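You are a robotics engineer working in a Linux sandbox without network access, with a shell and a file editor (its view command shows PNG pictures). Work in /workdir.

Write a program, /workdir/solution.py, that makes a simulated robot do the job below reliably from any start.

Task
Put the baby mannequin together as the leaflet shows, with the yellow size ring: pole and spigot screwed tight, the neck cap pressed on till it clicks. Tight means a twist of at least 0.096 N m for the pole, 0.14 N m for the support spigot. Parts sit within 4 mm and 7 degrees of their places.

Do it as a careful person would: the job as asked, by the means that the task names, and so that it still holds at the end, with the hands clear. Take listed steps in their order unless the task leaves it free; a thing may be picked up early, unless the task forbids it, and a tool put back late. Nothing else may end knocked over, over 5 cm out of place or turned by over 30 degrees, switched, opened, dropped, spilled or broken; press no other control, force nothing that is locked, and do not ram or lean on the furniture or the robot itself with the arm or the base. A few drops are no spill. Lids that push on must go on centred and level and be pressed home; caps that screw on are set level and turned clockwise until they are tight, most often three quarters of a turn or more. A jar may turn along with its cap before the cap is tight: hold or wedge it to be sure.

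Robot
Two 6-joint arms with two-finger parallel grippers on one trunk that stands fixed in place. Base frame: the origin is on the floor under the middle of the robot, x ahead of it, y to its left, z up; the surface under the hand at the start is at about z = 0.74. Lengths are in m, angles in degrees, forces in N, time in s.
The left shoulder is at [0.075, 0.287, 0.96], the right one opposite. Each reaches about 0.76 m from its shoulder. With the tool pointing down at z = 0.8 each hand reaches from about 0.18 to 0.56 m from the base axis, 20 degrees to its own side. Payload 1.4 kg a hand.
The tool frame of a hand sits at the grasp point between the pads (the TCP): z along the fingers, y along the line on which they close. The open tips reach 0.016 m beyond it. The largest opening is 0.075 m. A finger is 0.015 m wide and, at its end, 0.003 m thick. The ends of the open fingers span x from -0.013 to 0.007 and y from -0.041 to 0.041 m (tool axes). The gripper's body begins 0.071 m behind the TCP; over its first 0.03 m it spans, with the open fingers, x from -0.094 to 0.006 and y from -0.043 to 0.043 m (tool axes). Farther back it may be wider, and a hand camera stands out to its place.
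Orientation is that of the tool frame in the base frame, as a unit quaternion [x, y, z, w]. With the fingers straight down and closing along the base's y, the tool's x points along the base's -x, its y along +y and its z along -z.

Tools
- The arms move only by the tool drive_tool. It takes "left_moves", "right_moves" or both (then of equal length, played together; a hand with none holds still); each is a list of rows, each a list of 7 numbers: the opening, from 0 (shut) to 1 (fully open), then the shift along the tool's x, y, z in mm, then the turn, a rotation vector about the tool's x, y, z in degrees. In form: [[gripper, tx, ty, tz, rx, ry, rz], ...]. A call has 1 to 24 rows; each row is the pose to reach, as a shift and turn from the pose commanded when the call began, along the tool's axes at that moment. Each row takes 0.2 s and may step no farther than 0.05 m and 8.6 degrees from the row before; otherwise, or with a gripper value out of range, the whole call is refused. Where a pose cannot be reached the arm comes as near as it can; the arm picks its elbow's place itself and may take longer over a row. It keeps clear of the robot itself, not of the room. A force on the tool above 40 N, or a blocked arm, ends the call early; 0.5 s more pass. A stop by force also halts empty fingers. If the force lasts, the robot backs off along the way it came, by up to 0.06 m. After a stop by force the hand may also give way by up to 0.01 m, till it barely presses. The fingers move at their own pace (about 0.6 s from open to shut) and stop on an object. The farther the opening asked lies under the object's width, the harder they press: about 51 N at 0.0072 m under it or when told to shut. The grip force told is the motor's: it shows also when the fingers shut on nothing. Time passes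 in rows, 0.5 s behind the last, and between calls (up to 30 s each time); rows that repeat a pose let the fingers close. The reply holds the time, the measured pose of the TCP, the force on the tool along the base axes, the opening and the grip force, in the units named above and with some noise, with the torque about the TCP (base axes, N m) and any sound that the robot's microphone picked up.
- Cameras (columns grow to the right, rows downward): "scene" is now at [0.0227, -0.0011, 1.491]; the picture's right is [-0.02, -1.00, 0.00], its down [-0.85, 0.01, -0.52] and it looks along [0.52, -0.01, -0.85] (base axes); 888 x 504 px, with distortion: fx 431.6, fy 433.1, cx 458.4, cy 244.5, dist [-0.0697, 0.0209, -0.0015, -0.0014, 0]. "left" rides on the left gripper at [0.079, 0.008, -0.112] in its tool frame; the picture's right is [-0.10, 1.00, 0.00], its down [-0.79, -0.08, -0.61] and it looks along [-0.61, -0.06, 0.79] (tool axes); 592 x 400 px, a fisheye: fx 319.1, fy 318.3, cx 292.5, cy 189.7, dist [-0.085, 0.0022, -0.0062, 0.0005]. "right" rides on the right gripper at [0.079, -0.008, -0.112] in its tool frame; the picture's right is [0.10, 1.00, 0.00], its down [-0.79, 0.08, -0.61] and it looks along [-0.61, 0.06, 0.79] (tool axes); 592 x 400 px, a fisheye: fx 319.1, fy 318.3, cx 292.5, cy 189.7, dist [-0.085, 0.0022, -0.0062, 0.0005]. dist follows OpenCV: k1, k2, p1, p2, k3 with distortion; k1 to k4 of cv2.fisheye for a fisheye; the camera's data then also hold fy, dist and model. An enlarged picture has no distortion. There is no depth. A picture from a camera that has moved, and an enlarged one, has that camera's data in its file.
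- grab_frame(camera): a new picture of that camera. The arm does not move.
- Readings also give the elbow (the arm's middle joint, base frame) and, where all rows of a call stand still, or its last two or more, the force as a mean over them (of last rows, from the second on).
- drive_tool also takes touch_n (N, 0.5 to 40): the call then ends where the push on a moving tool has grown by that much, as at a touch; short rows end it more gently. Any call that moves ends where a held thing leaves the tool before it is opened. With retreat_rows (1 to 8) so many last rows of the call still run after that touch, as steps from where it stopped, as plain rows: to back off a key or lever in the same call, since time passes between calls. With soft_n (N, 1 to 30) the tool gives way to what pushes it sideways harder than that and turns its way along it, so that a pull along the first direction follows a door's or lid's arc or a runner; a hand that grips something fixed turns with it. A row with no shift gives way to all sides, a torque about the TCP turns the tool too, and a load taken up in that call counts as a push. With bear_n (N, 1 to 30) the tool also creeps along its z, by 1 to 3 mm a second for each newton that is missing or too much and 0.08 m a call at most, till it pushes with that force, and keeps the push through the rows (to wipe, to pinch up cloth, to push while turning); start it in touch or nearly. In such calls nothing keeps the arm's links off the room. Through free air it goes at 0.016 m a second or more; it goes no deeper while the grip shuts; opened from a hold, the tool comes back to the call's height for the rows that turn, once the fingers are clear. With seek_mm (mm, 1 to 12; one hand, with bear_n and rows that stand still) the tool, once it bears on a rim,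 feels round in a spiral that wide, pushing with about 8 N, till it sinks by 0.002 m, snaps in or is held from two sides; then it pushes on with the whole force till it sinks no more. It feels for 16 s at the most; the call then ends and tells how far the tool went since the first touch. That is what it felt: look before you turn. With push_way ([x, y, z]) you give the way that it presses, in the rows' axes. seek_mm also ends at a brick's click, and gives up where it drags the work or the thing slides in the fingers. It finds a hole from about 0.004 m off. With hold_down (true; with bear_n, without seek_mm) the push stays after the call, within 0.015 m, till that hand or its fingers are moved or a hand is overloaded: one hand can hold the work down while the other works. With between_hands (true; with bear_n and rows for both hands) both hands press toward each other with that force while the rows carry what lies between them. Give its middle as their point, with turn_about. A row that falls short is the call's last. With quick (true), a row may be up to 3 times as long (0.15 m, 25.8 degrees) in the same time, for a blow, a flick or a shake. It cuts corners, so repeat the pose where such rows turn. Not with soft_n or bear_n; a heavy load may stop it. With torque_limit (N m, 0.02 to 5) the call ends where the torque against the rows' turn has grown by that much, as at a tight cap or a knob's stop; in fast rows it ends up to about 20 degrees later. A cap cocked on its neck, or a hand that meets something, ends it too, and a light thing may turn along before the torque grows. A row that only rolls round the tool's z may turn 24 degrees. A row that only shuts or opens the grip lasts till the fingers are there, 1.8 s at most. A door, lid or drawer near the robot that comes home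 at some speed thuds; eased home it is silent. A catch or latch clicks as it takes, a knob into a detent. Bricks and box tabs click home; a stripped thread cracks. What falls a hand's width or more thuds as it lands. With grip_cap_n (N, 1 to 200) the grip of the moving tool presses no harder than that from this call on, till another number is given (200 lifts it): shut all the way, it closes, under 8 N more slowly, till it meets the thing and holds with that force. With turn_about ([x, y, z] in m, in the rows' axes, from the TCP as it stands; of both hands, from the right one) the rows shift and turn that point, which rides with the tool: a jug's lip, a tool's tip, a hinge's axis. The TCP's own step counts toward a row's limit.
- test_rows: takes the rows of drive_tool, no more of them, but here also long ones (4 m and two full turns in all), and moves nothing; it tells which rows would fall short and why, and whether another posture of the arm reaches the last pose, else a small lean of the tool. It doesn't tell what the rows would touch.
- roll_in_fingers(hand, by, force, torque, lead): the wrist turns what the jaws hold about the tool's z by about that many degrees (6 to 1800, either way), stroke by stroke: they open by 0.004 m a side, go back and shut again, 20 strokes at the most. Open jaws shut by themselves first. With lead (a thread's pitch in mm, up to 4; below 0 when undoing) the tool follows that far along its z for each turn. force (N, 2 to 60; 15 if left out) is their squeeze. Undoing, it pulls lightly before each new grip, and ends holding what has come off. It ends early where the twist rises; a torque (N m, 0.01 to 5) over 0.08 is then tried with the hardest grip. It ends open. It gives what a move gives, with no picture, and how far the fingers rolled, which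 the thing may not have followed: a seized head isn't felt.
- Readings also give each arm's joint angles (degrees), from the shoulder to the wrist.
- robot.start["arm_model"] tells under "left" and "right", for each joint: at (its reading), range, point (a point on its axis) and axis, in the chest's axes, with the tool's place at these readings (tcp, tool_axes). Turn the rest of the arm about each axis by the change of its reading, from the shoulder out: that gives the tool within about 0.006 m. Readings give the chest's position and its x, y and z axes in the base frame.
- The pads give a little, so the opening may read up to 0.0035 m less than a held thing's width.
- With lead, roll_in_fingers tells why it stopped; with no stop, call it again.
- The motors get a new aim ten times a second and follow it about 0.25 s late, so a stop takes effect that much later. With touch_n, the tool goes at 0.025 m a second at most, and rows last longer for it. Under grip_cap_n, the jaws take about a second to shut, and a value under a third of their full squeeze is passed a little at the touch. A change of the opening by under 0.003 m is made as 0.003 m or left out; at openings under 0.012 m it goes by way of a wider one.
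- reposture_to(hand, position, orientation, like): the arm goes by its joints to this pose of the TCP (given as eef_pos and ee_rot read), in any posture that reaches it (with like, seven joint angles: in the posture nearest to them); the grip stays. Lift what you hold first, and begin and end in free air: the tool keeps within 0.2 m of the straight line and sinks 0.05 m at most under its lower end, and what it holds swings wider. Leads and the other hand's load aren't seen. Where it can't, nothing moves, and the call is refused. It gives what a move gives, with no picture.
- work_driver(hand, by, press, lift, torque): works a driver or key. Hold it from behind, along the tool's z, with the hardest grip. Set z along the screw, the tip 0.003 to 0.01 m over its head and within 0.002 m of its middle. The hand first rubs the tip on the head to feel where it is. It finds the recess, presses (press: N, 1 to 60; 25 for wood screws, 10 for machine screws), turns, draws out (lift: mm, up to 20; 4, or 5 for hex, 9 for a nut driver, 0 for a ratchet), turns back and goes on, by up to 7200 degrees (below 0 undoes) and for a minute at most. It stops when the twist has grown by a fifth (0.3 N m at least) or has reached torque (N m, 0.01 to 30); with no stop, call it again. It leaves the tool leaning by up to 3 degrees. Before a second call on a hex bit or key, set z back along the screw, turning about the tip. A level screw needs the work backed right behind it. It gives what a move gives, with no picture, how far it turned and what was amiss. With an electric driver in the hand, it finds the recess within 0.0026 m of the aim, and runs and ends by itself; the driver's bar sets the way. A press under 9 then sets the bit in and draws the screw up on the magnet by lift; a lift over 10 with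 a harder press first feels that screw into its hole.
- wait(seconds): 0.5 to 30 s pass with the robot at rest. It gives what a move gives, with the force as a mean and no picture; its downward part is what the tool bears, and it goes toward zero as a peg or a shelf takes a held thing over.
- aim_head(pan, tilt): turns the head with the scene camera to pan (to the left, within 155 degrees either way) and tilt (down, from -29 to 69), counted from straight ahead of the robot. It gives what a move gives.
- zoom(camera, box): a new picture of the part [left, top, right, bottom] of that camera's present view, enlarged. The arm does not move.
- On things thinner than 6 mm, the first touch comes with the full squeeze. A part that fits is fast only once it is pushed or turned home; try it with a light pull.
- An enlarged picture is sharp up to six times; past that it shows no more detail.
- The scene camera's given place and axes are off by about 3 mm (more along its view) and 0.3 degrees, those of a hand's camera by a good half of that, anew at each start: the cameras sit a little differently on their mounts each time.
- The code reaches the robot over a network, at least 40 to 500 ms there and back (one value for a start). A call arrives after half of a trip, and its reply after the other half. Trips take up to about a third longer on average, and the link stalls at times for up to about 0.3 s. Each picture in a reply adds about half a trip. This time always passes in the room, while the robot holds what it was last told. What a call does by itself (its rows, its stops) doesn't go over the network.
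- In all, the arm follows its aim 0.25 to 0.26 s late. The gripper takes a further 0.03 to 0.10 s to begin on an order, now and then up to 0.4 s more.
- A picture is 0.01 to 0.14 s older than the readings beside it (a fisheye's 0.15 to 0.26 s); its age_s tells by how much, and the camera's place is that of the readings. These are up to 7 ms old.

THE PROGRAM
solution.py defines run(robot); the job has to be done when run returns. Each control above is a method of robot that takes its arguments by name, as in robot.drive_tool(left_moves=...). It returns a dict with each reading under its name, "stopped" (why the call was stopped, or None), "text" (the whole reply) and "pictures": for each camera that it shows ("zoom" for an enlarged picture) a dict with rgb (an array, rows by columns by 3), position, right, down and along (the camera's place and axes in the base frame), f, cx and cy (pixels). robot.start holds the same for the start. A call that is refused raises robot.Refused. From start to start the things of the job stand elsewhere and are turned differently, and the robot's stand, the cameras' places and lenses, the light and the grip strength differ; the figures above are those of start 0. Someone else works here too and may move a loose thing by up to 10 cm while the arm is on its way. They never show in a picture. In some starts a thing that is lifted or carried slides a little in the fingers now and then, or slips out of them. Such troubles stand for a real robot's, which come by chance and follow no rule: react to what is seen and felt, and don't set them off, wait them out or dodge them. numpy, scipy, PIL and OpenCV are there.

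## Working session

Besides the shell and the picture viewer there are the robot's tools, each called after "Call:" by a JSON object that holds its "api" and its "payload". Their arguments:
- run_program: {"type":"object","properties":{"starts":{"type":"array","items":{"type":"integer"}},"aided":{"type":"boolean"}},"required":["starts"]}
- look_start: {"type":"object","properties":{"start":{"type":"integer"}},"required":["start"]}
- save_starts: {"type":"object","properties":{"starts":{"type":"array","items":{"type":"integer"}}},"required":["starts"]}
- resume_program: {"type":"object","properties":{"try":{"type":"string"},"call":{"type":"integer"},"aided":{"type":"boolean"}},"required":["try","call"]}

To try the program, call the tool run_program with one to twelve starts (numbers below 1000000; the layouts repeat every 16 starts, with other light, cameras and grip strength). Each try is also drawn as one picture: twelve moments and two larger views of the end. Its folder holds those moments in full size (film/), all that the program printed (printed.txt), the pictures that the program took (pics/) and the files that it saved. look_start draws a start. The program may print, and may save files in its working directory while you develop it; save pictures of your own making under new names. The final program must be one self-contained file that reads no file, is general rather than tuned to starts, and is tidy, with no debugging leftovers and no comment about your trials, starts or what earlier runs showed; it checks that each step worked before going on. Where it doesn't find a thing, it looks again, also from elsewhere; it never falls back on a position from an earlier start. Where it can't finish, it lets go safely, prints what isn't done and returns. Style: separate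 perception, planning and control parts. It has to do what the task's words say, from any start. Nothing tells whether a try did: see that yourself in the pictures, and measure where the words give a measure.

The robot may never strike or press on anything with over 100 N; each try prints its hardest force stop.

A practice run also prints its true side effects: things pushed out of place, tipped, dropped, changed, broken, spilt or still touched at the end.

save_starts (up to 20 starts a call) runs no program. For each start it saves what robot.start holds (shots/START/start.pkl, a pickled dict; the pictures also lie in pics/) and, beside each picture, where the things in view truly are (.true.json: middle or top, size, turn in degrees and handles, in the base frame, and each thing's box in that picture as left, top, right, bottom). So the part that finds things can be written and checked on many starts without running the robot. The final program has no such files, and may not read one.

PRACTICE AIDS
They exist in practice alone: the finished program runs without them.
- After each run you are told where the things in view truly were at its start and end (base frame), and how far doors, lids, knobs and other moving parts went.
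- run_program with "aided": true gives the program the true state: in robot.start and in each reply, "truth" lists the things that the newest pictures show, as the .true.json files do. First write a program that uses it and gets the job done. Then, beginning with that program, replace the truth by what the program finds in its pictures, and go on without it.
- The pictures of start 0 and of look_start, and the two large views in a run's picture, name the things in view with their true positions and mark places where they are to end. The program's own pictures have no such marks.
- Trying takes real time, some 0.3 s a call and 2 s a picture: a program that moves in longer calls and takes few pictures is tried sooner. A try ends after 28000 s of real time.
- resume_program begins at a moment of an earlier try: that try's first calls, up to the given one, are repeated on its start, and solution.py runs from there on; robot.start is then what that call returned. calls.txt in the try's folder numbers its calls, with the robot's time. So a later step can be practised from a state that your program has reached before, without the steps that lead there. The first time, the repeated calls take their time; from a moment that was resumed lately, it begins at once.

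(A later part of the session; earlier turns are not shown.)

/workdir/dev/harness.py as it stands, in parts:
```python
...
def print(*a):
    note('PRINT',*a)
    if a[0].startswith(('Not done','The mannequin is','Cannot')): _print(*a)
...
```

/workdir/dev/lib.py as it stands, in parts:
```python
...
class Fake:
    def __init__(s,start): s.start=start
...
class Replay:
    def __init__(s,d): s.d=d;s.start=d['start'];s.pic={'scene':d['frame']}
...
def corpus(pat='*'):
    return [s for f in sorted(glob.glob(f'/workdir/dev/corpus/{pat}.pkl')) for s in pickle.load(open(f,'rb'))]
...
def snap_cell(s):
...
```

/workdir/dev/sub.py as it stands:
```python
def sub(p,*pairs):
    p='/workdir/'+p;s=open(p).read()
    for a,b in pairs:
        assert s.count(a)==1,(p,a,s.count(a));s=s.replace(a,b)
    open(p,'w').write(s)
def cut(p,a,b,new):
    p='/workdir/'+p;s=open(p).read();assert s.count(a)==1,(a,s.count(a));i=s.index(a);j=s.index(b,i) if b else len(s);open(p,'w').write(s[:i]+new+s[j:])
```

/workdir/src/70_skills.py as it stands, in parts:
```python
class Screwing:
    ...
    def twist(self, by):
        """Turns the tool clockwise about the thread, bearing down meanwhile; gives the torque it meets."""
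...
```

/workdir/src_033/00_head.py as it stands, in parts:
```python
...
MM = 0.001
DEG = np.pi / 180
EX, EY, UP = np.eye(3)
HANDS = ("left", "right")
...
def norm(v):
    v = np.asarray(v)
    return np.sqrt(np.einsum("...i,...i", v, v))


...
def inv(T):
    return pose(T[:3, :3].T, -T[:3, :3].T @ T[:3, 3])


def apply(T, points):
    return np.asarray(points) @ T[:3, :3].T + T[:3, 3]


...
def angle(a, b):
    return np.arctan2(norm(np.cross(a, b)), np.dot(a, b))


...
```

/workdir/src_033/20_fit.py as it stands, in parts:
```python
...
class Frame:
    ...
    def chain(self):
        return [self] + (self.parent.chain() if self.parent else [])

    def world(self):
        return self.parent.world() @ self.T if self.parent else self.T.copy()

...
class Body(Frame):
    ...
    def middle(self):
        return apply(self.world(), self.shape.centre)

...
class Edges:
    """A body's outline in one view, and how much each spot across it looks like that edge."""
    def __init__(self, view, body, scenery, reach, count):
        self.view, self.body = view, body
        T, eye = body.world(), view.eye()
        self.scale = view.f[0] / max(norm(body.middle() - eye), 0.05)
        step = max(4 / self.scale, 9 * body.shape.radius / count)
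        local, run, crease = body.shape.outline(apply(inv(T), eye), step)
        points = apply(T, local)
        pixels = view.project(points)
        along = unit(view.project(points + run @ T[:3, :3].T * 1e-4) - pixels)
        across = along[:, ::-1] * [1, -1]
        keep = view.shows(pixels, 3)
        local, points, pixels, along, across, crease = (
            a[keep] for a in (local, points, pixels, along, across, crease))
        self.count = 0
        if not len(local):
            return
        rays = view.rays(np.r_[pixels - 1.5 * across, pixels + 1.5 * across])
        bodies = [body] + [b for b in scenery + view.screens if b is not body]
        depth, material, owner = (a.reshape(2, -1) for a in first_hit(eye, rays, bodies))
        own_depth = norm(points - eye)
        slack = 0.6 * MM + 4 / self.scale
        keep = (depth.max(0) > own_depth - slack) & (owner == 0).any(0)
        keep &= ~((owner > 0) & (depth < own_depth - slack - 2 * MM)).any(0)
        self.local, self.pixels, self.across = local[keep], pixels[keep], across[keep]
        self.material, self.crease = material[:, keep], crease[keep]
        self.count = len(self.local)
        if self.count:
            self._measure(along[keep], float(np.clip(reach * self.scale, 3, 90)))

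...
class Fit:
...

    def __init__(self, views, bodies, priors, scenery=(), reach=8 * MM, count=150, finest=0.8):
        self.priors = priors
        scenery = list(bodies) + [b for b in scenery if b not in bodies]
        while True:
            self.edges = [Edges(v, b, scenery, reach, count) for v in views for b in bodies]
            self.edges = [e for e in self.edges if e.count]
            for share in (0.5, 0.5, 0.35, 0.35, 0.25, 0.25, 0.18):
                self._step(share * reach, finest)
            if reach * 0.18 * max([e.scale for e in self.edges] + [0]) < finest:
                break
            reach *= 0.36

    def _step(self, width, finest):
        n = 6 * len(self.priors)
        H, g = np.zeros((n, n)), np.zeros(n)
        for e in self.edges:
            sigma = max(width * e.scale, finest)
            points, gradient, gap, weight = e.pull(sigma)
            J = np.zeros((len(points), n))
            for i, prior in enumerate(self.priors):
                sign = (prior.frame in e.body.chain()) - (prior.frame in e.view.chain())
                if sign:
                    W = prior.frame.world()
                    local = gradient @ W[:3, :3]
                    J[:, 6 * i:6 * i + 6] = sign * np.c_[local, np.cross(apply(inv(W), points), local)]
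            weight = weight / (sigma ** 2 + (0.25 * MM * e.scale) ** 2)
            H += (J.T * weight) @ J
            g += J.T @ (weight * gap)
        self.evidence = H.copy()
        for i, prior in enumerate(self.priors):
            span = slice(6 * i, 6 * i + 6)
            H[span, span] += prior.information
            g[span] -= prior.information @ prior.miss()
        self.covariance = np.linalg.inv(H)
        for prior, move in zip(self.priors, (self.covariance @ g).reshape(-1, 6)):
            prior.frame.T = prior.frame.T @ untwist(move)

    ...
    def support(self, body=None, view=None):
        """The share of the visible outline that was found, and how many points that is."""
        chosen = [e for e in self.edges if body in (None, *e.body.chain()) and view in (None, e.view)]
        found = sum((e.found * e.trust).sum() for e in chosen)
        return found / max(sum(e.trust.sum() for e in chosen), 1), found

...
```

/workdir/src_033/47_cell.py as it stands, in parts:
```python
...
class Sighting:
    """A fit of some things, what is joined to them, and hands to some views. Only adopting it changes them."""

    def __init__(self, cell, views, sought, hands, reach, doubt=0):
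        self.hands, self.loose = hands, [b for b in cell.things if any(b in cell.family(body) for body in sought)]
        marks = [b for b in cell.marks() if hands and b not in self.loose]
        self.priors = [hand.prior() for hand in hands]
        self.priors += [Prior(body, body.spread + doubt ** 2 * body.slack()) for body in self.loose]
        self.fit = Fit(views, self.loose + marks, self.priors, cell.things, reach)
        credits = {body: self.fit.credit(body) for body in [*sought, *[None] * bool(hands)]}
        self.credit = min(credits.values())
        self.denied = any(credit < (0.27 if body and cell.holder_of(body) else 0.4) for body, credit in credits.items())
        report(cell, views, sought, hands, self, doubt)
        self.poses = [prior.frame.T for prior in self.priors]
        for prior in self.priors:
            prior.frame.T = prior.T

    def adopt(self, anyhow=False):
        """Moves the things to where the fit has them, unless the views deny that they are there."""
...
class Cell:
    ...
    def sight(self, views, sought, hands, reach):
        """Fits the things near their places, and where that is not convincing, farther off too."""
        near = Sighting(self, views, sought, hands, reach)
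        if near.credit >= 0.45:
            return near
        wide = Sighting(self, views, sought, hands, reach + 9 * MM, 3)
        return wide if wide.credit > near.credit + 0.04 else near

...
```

View /tmp/a.png

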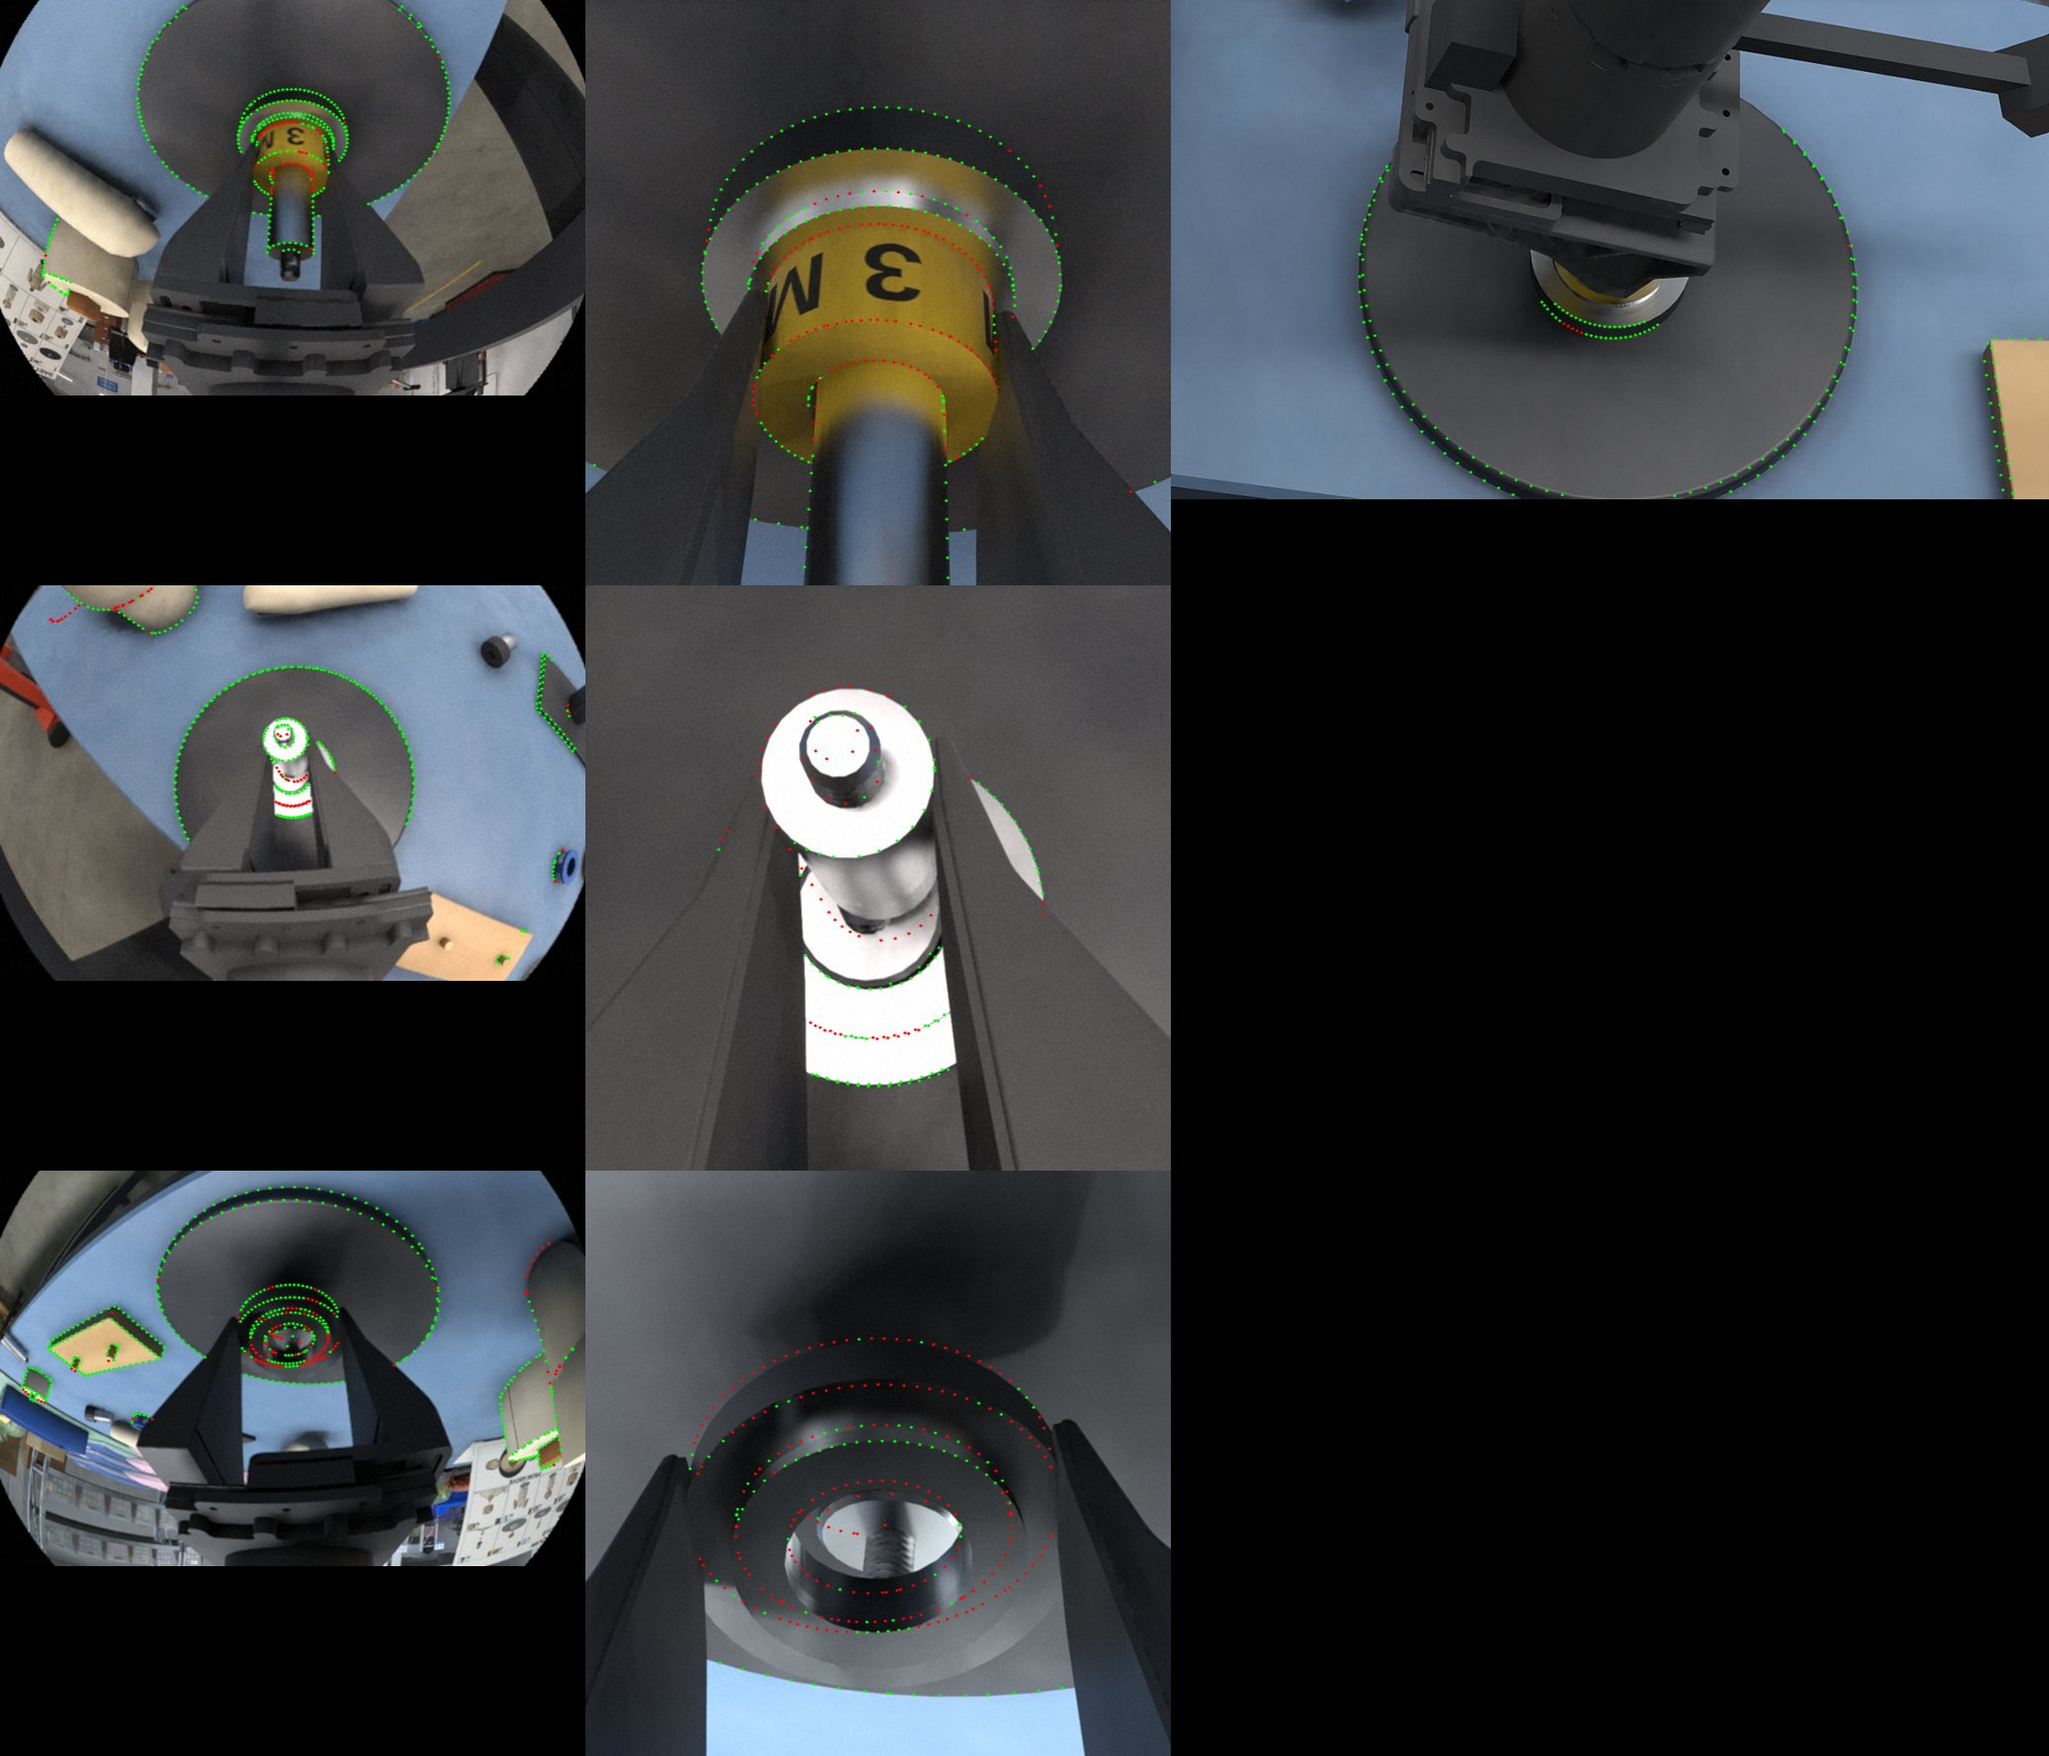

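```bash
cd /workdir && cp -r src src_pre034 && python - <<'E'
import sys;sys.path.insert(0,'dev')
from sub import sub
sub('src/20_fit.py',
("""    def __init__(self, views, bodies, priors, scenery=(), reach=8 * MM, count=150, finest=0.8):
        self.priors = priors
""","""    def __init__(self, views, bodies, priors, scenery=(), reach=8 * MM, count=150, finest=0.8, in_hand=np.inf):
        self.priors = priors
"""),
("""            self.edges = [Edges(v, b, scenery, reach, count) for v in views for b in bodies]
""","""            self.edges = [Edges(v, b, scenery, min(reach, in_hand) if v.parent in b.chain() else reach, count)
                          for v in views for b in bodies]
"""),
("                self._step(share * reach, finest)","                self._step(share, finest)"),
("    def _step(self, width, finest):","    def _step(self, share, finest):"),
("sigma = max(width * e.scale, finest)","sigma = max(share * e.reach * e.scale, finest)"),
("        self.view, self.body = view, body\n        T, eye","        self.view, self.body, self.reach = view, body, reach\n        T, eye"))
sub('src/47_cell.py',
("    def __init__(self, cell, views, sought, hands, reach, doubt=0):","    def __init__(self, cell, views, sought, hands, reach, doubt=0, in_hand=np.inf):"),
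("self.priors, cell.things, reach)","self.priors, cell.things, reach, in_hand=in_hand)"))
E
cat > dev/heldeval.py <<'E'
import sys;sys.path.insert(0,'/workdir/dev')
from lib import *
import collections
def note(*a): pass
def evaluate(pat,strategy,show=2.0,names=None):
    S=collections.defaultdict(list);carry=None;t0=time.time()
    for s in corpus(pat):
        held=[i for i in s['sought'] if s['things'][i][3] in HANDS]
        if not held: carry=None;continue
        name=s['things'][held[0]][0]
        if names and name not in names: continue
        c,views,sought,hands=snap_cell(s);b=c.things[held[0]];key=(s['run'],name,b.parent is c.hands[0].tool)
        if carry and carry[0]==key and not('look_at_load' in s['caller'] and 'put_down' not in s['caller']): b.T=carry[1].copy()
        T0=b.T.copy();sg=strategy(c,views,sought,hands,s['reach']);ok=sg.adopt();carry=(key,b.T.copy())
        e=[(x.middle()-t[0])/MM for x,t in zip(sought,s['truth'])];tilt=np.degrees(angle(b.world()[:3,2],UP))-s['truth'][0][2]
        if len(sought)==2:
            r=e[0]-e[1];S[name].append((np.hypot(*r[:2]),abs(r[2]),abs(tilt),not ok))
        else: r=np.array([0,0,e[0][2]])
        if not ok or np.hypot(*r[:2])>show or abs(r[2])>show+1 or abs(tilt)>3.5:
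            print(s['run'][-2:],s['n'],name,s['caller'][:3][-1],'' if ok else 'DENIED',[round(float(sg.fit.support(b,v)[0]),2) for v in views],'moved',(apply(b.T,b.shape.centre)-apply(T0,b.shape.centre)).round(4)*1e3,round(norm(twist(inv(T0)@b.T)[3:])/DEG,1),'rel',r.round(1),'tilt',round(tilt,1),flush=True)
    for k,v in S.items(): v=np.array(v);print(k,len(v),'xy',np.percentile(v[:,0],[50,90,100]).round(1),'z',np.percentile(v[:,1],[50,90,100]).round(1),'tilt',np.percentile(v[:,2],[50,90,100]).round(1),'denied',int(v[:,3].sum()))
    print('time',round(time.time()-t0))
if __name__=='__main__':
    if sys.argv[2]=='stay': st=lambda c,v,s,h,r: Sighting(c,v,s,h,r,0,1.5*MM)
    else: st=lambda c,v,s,h,r: c.sight(v,s,h,r)
    evaluate(sys.argv[1],st,names=sys.argv[3:])
E
sleep 500; cat /tmp/hv1.txt /tmp/hv2.txt
```

```text
033_start68 165 165
033_start69 141 141
033_start74 164 164
033_start75 143 143
```

```bash
cd /workdir && export OMP_NUM_THREADS=1 OPENBLAS_NUM_THREADS=1; sleep 200; cat /tmp/hv1.txt /tmp/hv2.txt; timeout 370 python dev/heldeval.py '033_start6*' stay
```

```text
033_start68 165 165
033_start69 141 141
033_start71 14 14
033_start73 cover1 diverged in recover 227
033_start73 17 17
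033_start74 164 164
033_start75 143 143
033_start76 140 140
64 132 pole look  [0.77, 0.53, 0.0] moved [ 2.3  0.3 -4.3] 1.5 rel [-1.5 -1.1  3. ] tilt 0.2
64 136 pole look  [0.72, 0.48] moved [ 0.2  0.1 -0.2] 0.6 rel [-1.6 -0.6  3.7] tilt -2.5
64 142 pole look  [0.68, 0.46] moved [ 0.1 -0.  -0.3] 0.3 rel [-1.6 -1.2  3.2] tilt -2.7
64 151 pole look  [0.71, 0.44] moved [0.2 0.2 0.1] 0.7 rel [-1.4 -0.8  3.6] tilt -2.1
64 161 pole look  [0.73, 0.61, 0.0] moved [0.4 0.4 0.7] 2.4 rel [-0.7 -0.5  3.5] tilt -0.3
64 165 pole look  [0.67, 0.43] moved [ 0.4  0.  -0.5] 0.4 rel [-0.2 -0.8  3.8] tilt 0.4
64 169 pole look  [0.76, 0.39] moved [ 0.2  0.  -0.1] 0.6 rel [-0.8 -1.   4.2] tilt 0.8
64 173 pole look  [0.73, 0.34] moved [ 0.2  0.1 -0.2] 0.1 rel [-0.2 -0.4  4.8] tilt 0.9
64 193 pole settle  [0.73, 0.33, 0.0] moved [ 0.3 -0.  -0.3] 0.5 rel [ 0.1 -0.3  4.8] tilt 0.7
64 201 pole settle  [0.74, 0.42, 0.0] moved [ 0.2  0.1 -0.7] 0.8 rel [-0.3  0.2  5.4] tilt 1.0
64 209 pole settle  [0.74, 0.4, 0.0] moved [0.1 0.  0.1] 0.3 rel [ 0.1 -0.6  5.5] tilt 1.0
64 213 pole look  [0.79, 0.34, 0.0] moved [0.  0.  0.3] 0.7 rel [ 0.4 -0.8  5.2] tilt 1.1
64 217 pole look  [0.77, 0.36] moved [ 0.1 -0.  -0.2] 0.5 rel [-0.9 -1.7  5.4] tilt 1.3
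64 220 pole look  [0.76, 0.42] moved [-0.1 -0.1 -0.1] 0.4 rel [-0.8 -0.9  6.2] tilt 0.8
64 227 pole look  [0.75, 0.45] moved [-0.1 -0.1 -0.1] 0.4 rel [-0.5 -1.4  5.5] tilt 0.5
64 237 pole look  [0.73, 0.6, 0.27] moved [-1.4 -0.1  2. ] 1.0 rel [ 0.2 -0.   3. ] tilt -0.4
64 241 pole look  [0.73, 0.55] moved [ 0.1  0.  -0.1] 0.4 rel [-0.2  0.2  3.8] tilt 0.0
64 247 pole look  [0.8, 0.51] moved [ 0.1  0.  -0. ] 0.5 rel [-0.4  0.4  3.1] tilt -0.0
64 251 pole look  [0.8, 0.36] moved [ 0.2  0.  -0.1] 0.5 rel [-0.1 -0.1  4.2] tilt 0.3
64 261 pole recover  [0.81, 0.0] moved [ 0.8  0.2 -1. ] 0.5 rel [0.  0.  5.8] tilt -0.2
64 314 pole look  [0.61, 0.63] moved [-0.1  0.1  0.2] 1.1 rel [-1.3  0.6  3.1] tilt 0.5
64 336 pole settle  [0.72, 0.68, 0.0] moved [ 2.1 -0.1 -0.2] 3.6 rel [-3.2  0.3  1.4] tilt 1.5
64 906 arm look  [0.69, 0.62, 0.43] moved [ 0.2  0.  -0.2] 0.2 rel [-1.5 -1.5 -1.7] tilt -0.2
64 910 arm look  [0.68, 0.63, 0.43] moved [ 0.1  0.  -0.1] 0.1 rel [-1.8 -1.5 -1.4] tilt -0.1
64 921 arm settle  [0.78, 0.67, 0.35] moved [-0.1  0.   0.3] 0.4 rel [-2.2 -1.  -1. ] tilt -1.0
68 399 yellow settle  [0.48, 0.39, 0.58] moved [1.7 0.2 1.1] 6.6 rel [-2.4 -1.2 -1.4] tilt 6.5
68 437 spigot look  [0.74, 0.35, 0.0] moved [ 1.1 -0.1 -1.4] 2.6 rel [-1.  -0.1  3.4] tilt -1.1
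68 441 spigot look  [0.77, 0.4] moved [ 0.2 -0.  -0.2] 1.0 rel [-0.6 -0.8  3.7] tilt -1.7
68 446 spigot look  [0.77, 0.38] moved [ 0.1  0.  -0.1] 0.7 rel [-0.7 -0.3  4.6] tilt -1.1
68 455 spigot look  [0.73, 0.44, 0.0] moved [ 0.9  0.1 -1.2] 0.5 rel [-0.8 -0.9  6. ] tilt -0.4
68 459 spigot look  [0.74, 0.4] moved [ 0.1  0.  -0.2] 0.1 rel [-0.8 -1.2  6.1] tilt -1.0
68 467 spigot look  [0.75, 0.44] moved [ 0.  0. -0.] 0.4 rel [-1.  -1.3  5.6] tilt -1.8
68 471 spigot look  [0.77, 0.44] moved [ 0. -0.  0.] 0.6 rel [-1.3 -1.1  5.8] tilt -1.6
68 482 spigot look  [0.74, 0.44, 0.0] moved [ 0.1  0.  -0.1] 1.0 rel [ 0.3 -1.2  5.6] tilt 0.6
68 486 spigot look  [0.75, 0.47] moved [ 0. -0.  0.] 0.5 rel [ 0.4 -0.7  6.1] tilt -1.2
68 495 spigot look  [0.75, 0.48, 0.0] moved [-0.   0.1  0.1] 0.8 rel [ 0.2 -1.   5.4] tilt 0.4
68 499 spigot look  [0.76, 0.43] moved [-0.2 -0.1  0.1] 0.6 rel [-0.1 -0.6  5.5] tilt -1.8
68 502 spigot look  [0.76, 0.42] moved [ 0.  -0.  -0.1] 0.3 rel [ 0.  -0.9  5.7] tilt -1.9
68 511 spigot recover  [0.79, 0.0] moved [-0.4 -0.2  0.8] 0.4 rel [0.  0.  6.2] tilt -1.5
69 179 pole settle  [0.69, 0.42, 0.0] moved [ 0.5 -0.  -0.6] 0.3 rel [ 0.3 -0.9  3.8] tilt 0.5
69 184 pole settle  [0.73, 0.36, 0.0] moved [ 0.3 -0.2 -0.1] 0.8 rel [ 0.2 -0.7  4. ] tilt 1.3
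69 189 pole settle  [0.72, 0.36, 0.0] moved [-0.  -0.   0.1] 0.1 rel [-0.  -0.6  3.9] tilt 1.4
69 374 yellow settle  [0.61, 0.46, 0.0] moved [ 4.3  0.8 -6.5] 4.8 rel [-7.5 -1.9  1.4] tilt 0.4
69 933 neck look  [0.63, 0.53] moved [ 0.  -0.  -0.1] 0.5 rel [-0.3  2.1 -0.8] tilt 0.6
69 1015 cap look  [0.63, 0.46] moved [ 0.4  0.2 -0.6] 0.5 rel [ 0.7  2.2 -0.2] tilt -0.3
cover 12 xy [0.9 1.  1. ] z [0.5 0.8 1.1] tilt [0.4 0.6 0.9] denied 0
pole 35 xy [0.9 1.8 3.2] z [3.5 5.4 6.2] tilt [0.7 1.5 2.7] denied 0
yellow 20 xy [1.  1.8 7.8] z [0.3 1.1 1.4] tilt [0.2 0.6 6.5] denied 0
spigot 25 xy [0.9 1.4 1.8] z [1.4 5.9 6.1] tilt [1.1 1.8 1.9] denied 0
hip 12 xy [0.6 1.1 1.2] z [0.1 0.3 0.5] tilt [0.3 0.5 0.5] denied 0
waist 12 xy [0.6 1.6 1.6] z [0.4 0.7 0.8] tilt [0.3 0.5 0.5] denied 0
chest 14 xy [0.8 1.  1.2] z [0.3 0.8 0.9] tilt [0.2 0.4 0.6] denied 0
arm 27 xy [1.3 2.  2.4] z [0.9 1.5 1.9] tilt [0.6 1.  1.3] denied 0
neck 11 xy [1.3 1.8 2.1] z [0.6 1.1 1.1] tilt [0.5 0.9 1.1] denied 0
cap 11 xy [1.  1.7 2.3] z [0.2 0.4 0.5] tilt [0.7 1.  1. ] denied 0
time 96
```

```bash
cd /workdir && wc -l src/*.py
```

```text
   110 src/00_head.py
   115 src/10_shapes.py
    85 src/15_parts.py
    25 src/16_rests.py
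   314 src/20_fit.py
    91 src/40_kin.py
   206 src/45_hand.py
   253 src/46_find.py
   241 src/47_cell.py
   177 src/50_room.py
   100 src/52_grasps.py
    44 src/53_joints.py
   410 src/55_plans.py
   192 src/60_motion.py
   184 src/65_insert.py
   277 src/70_skills.py
   174 src/80_job.py
  2998 total
```

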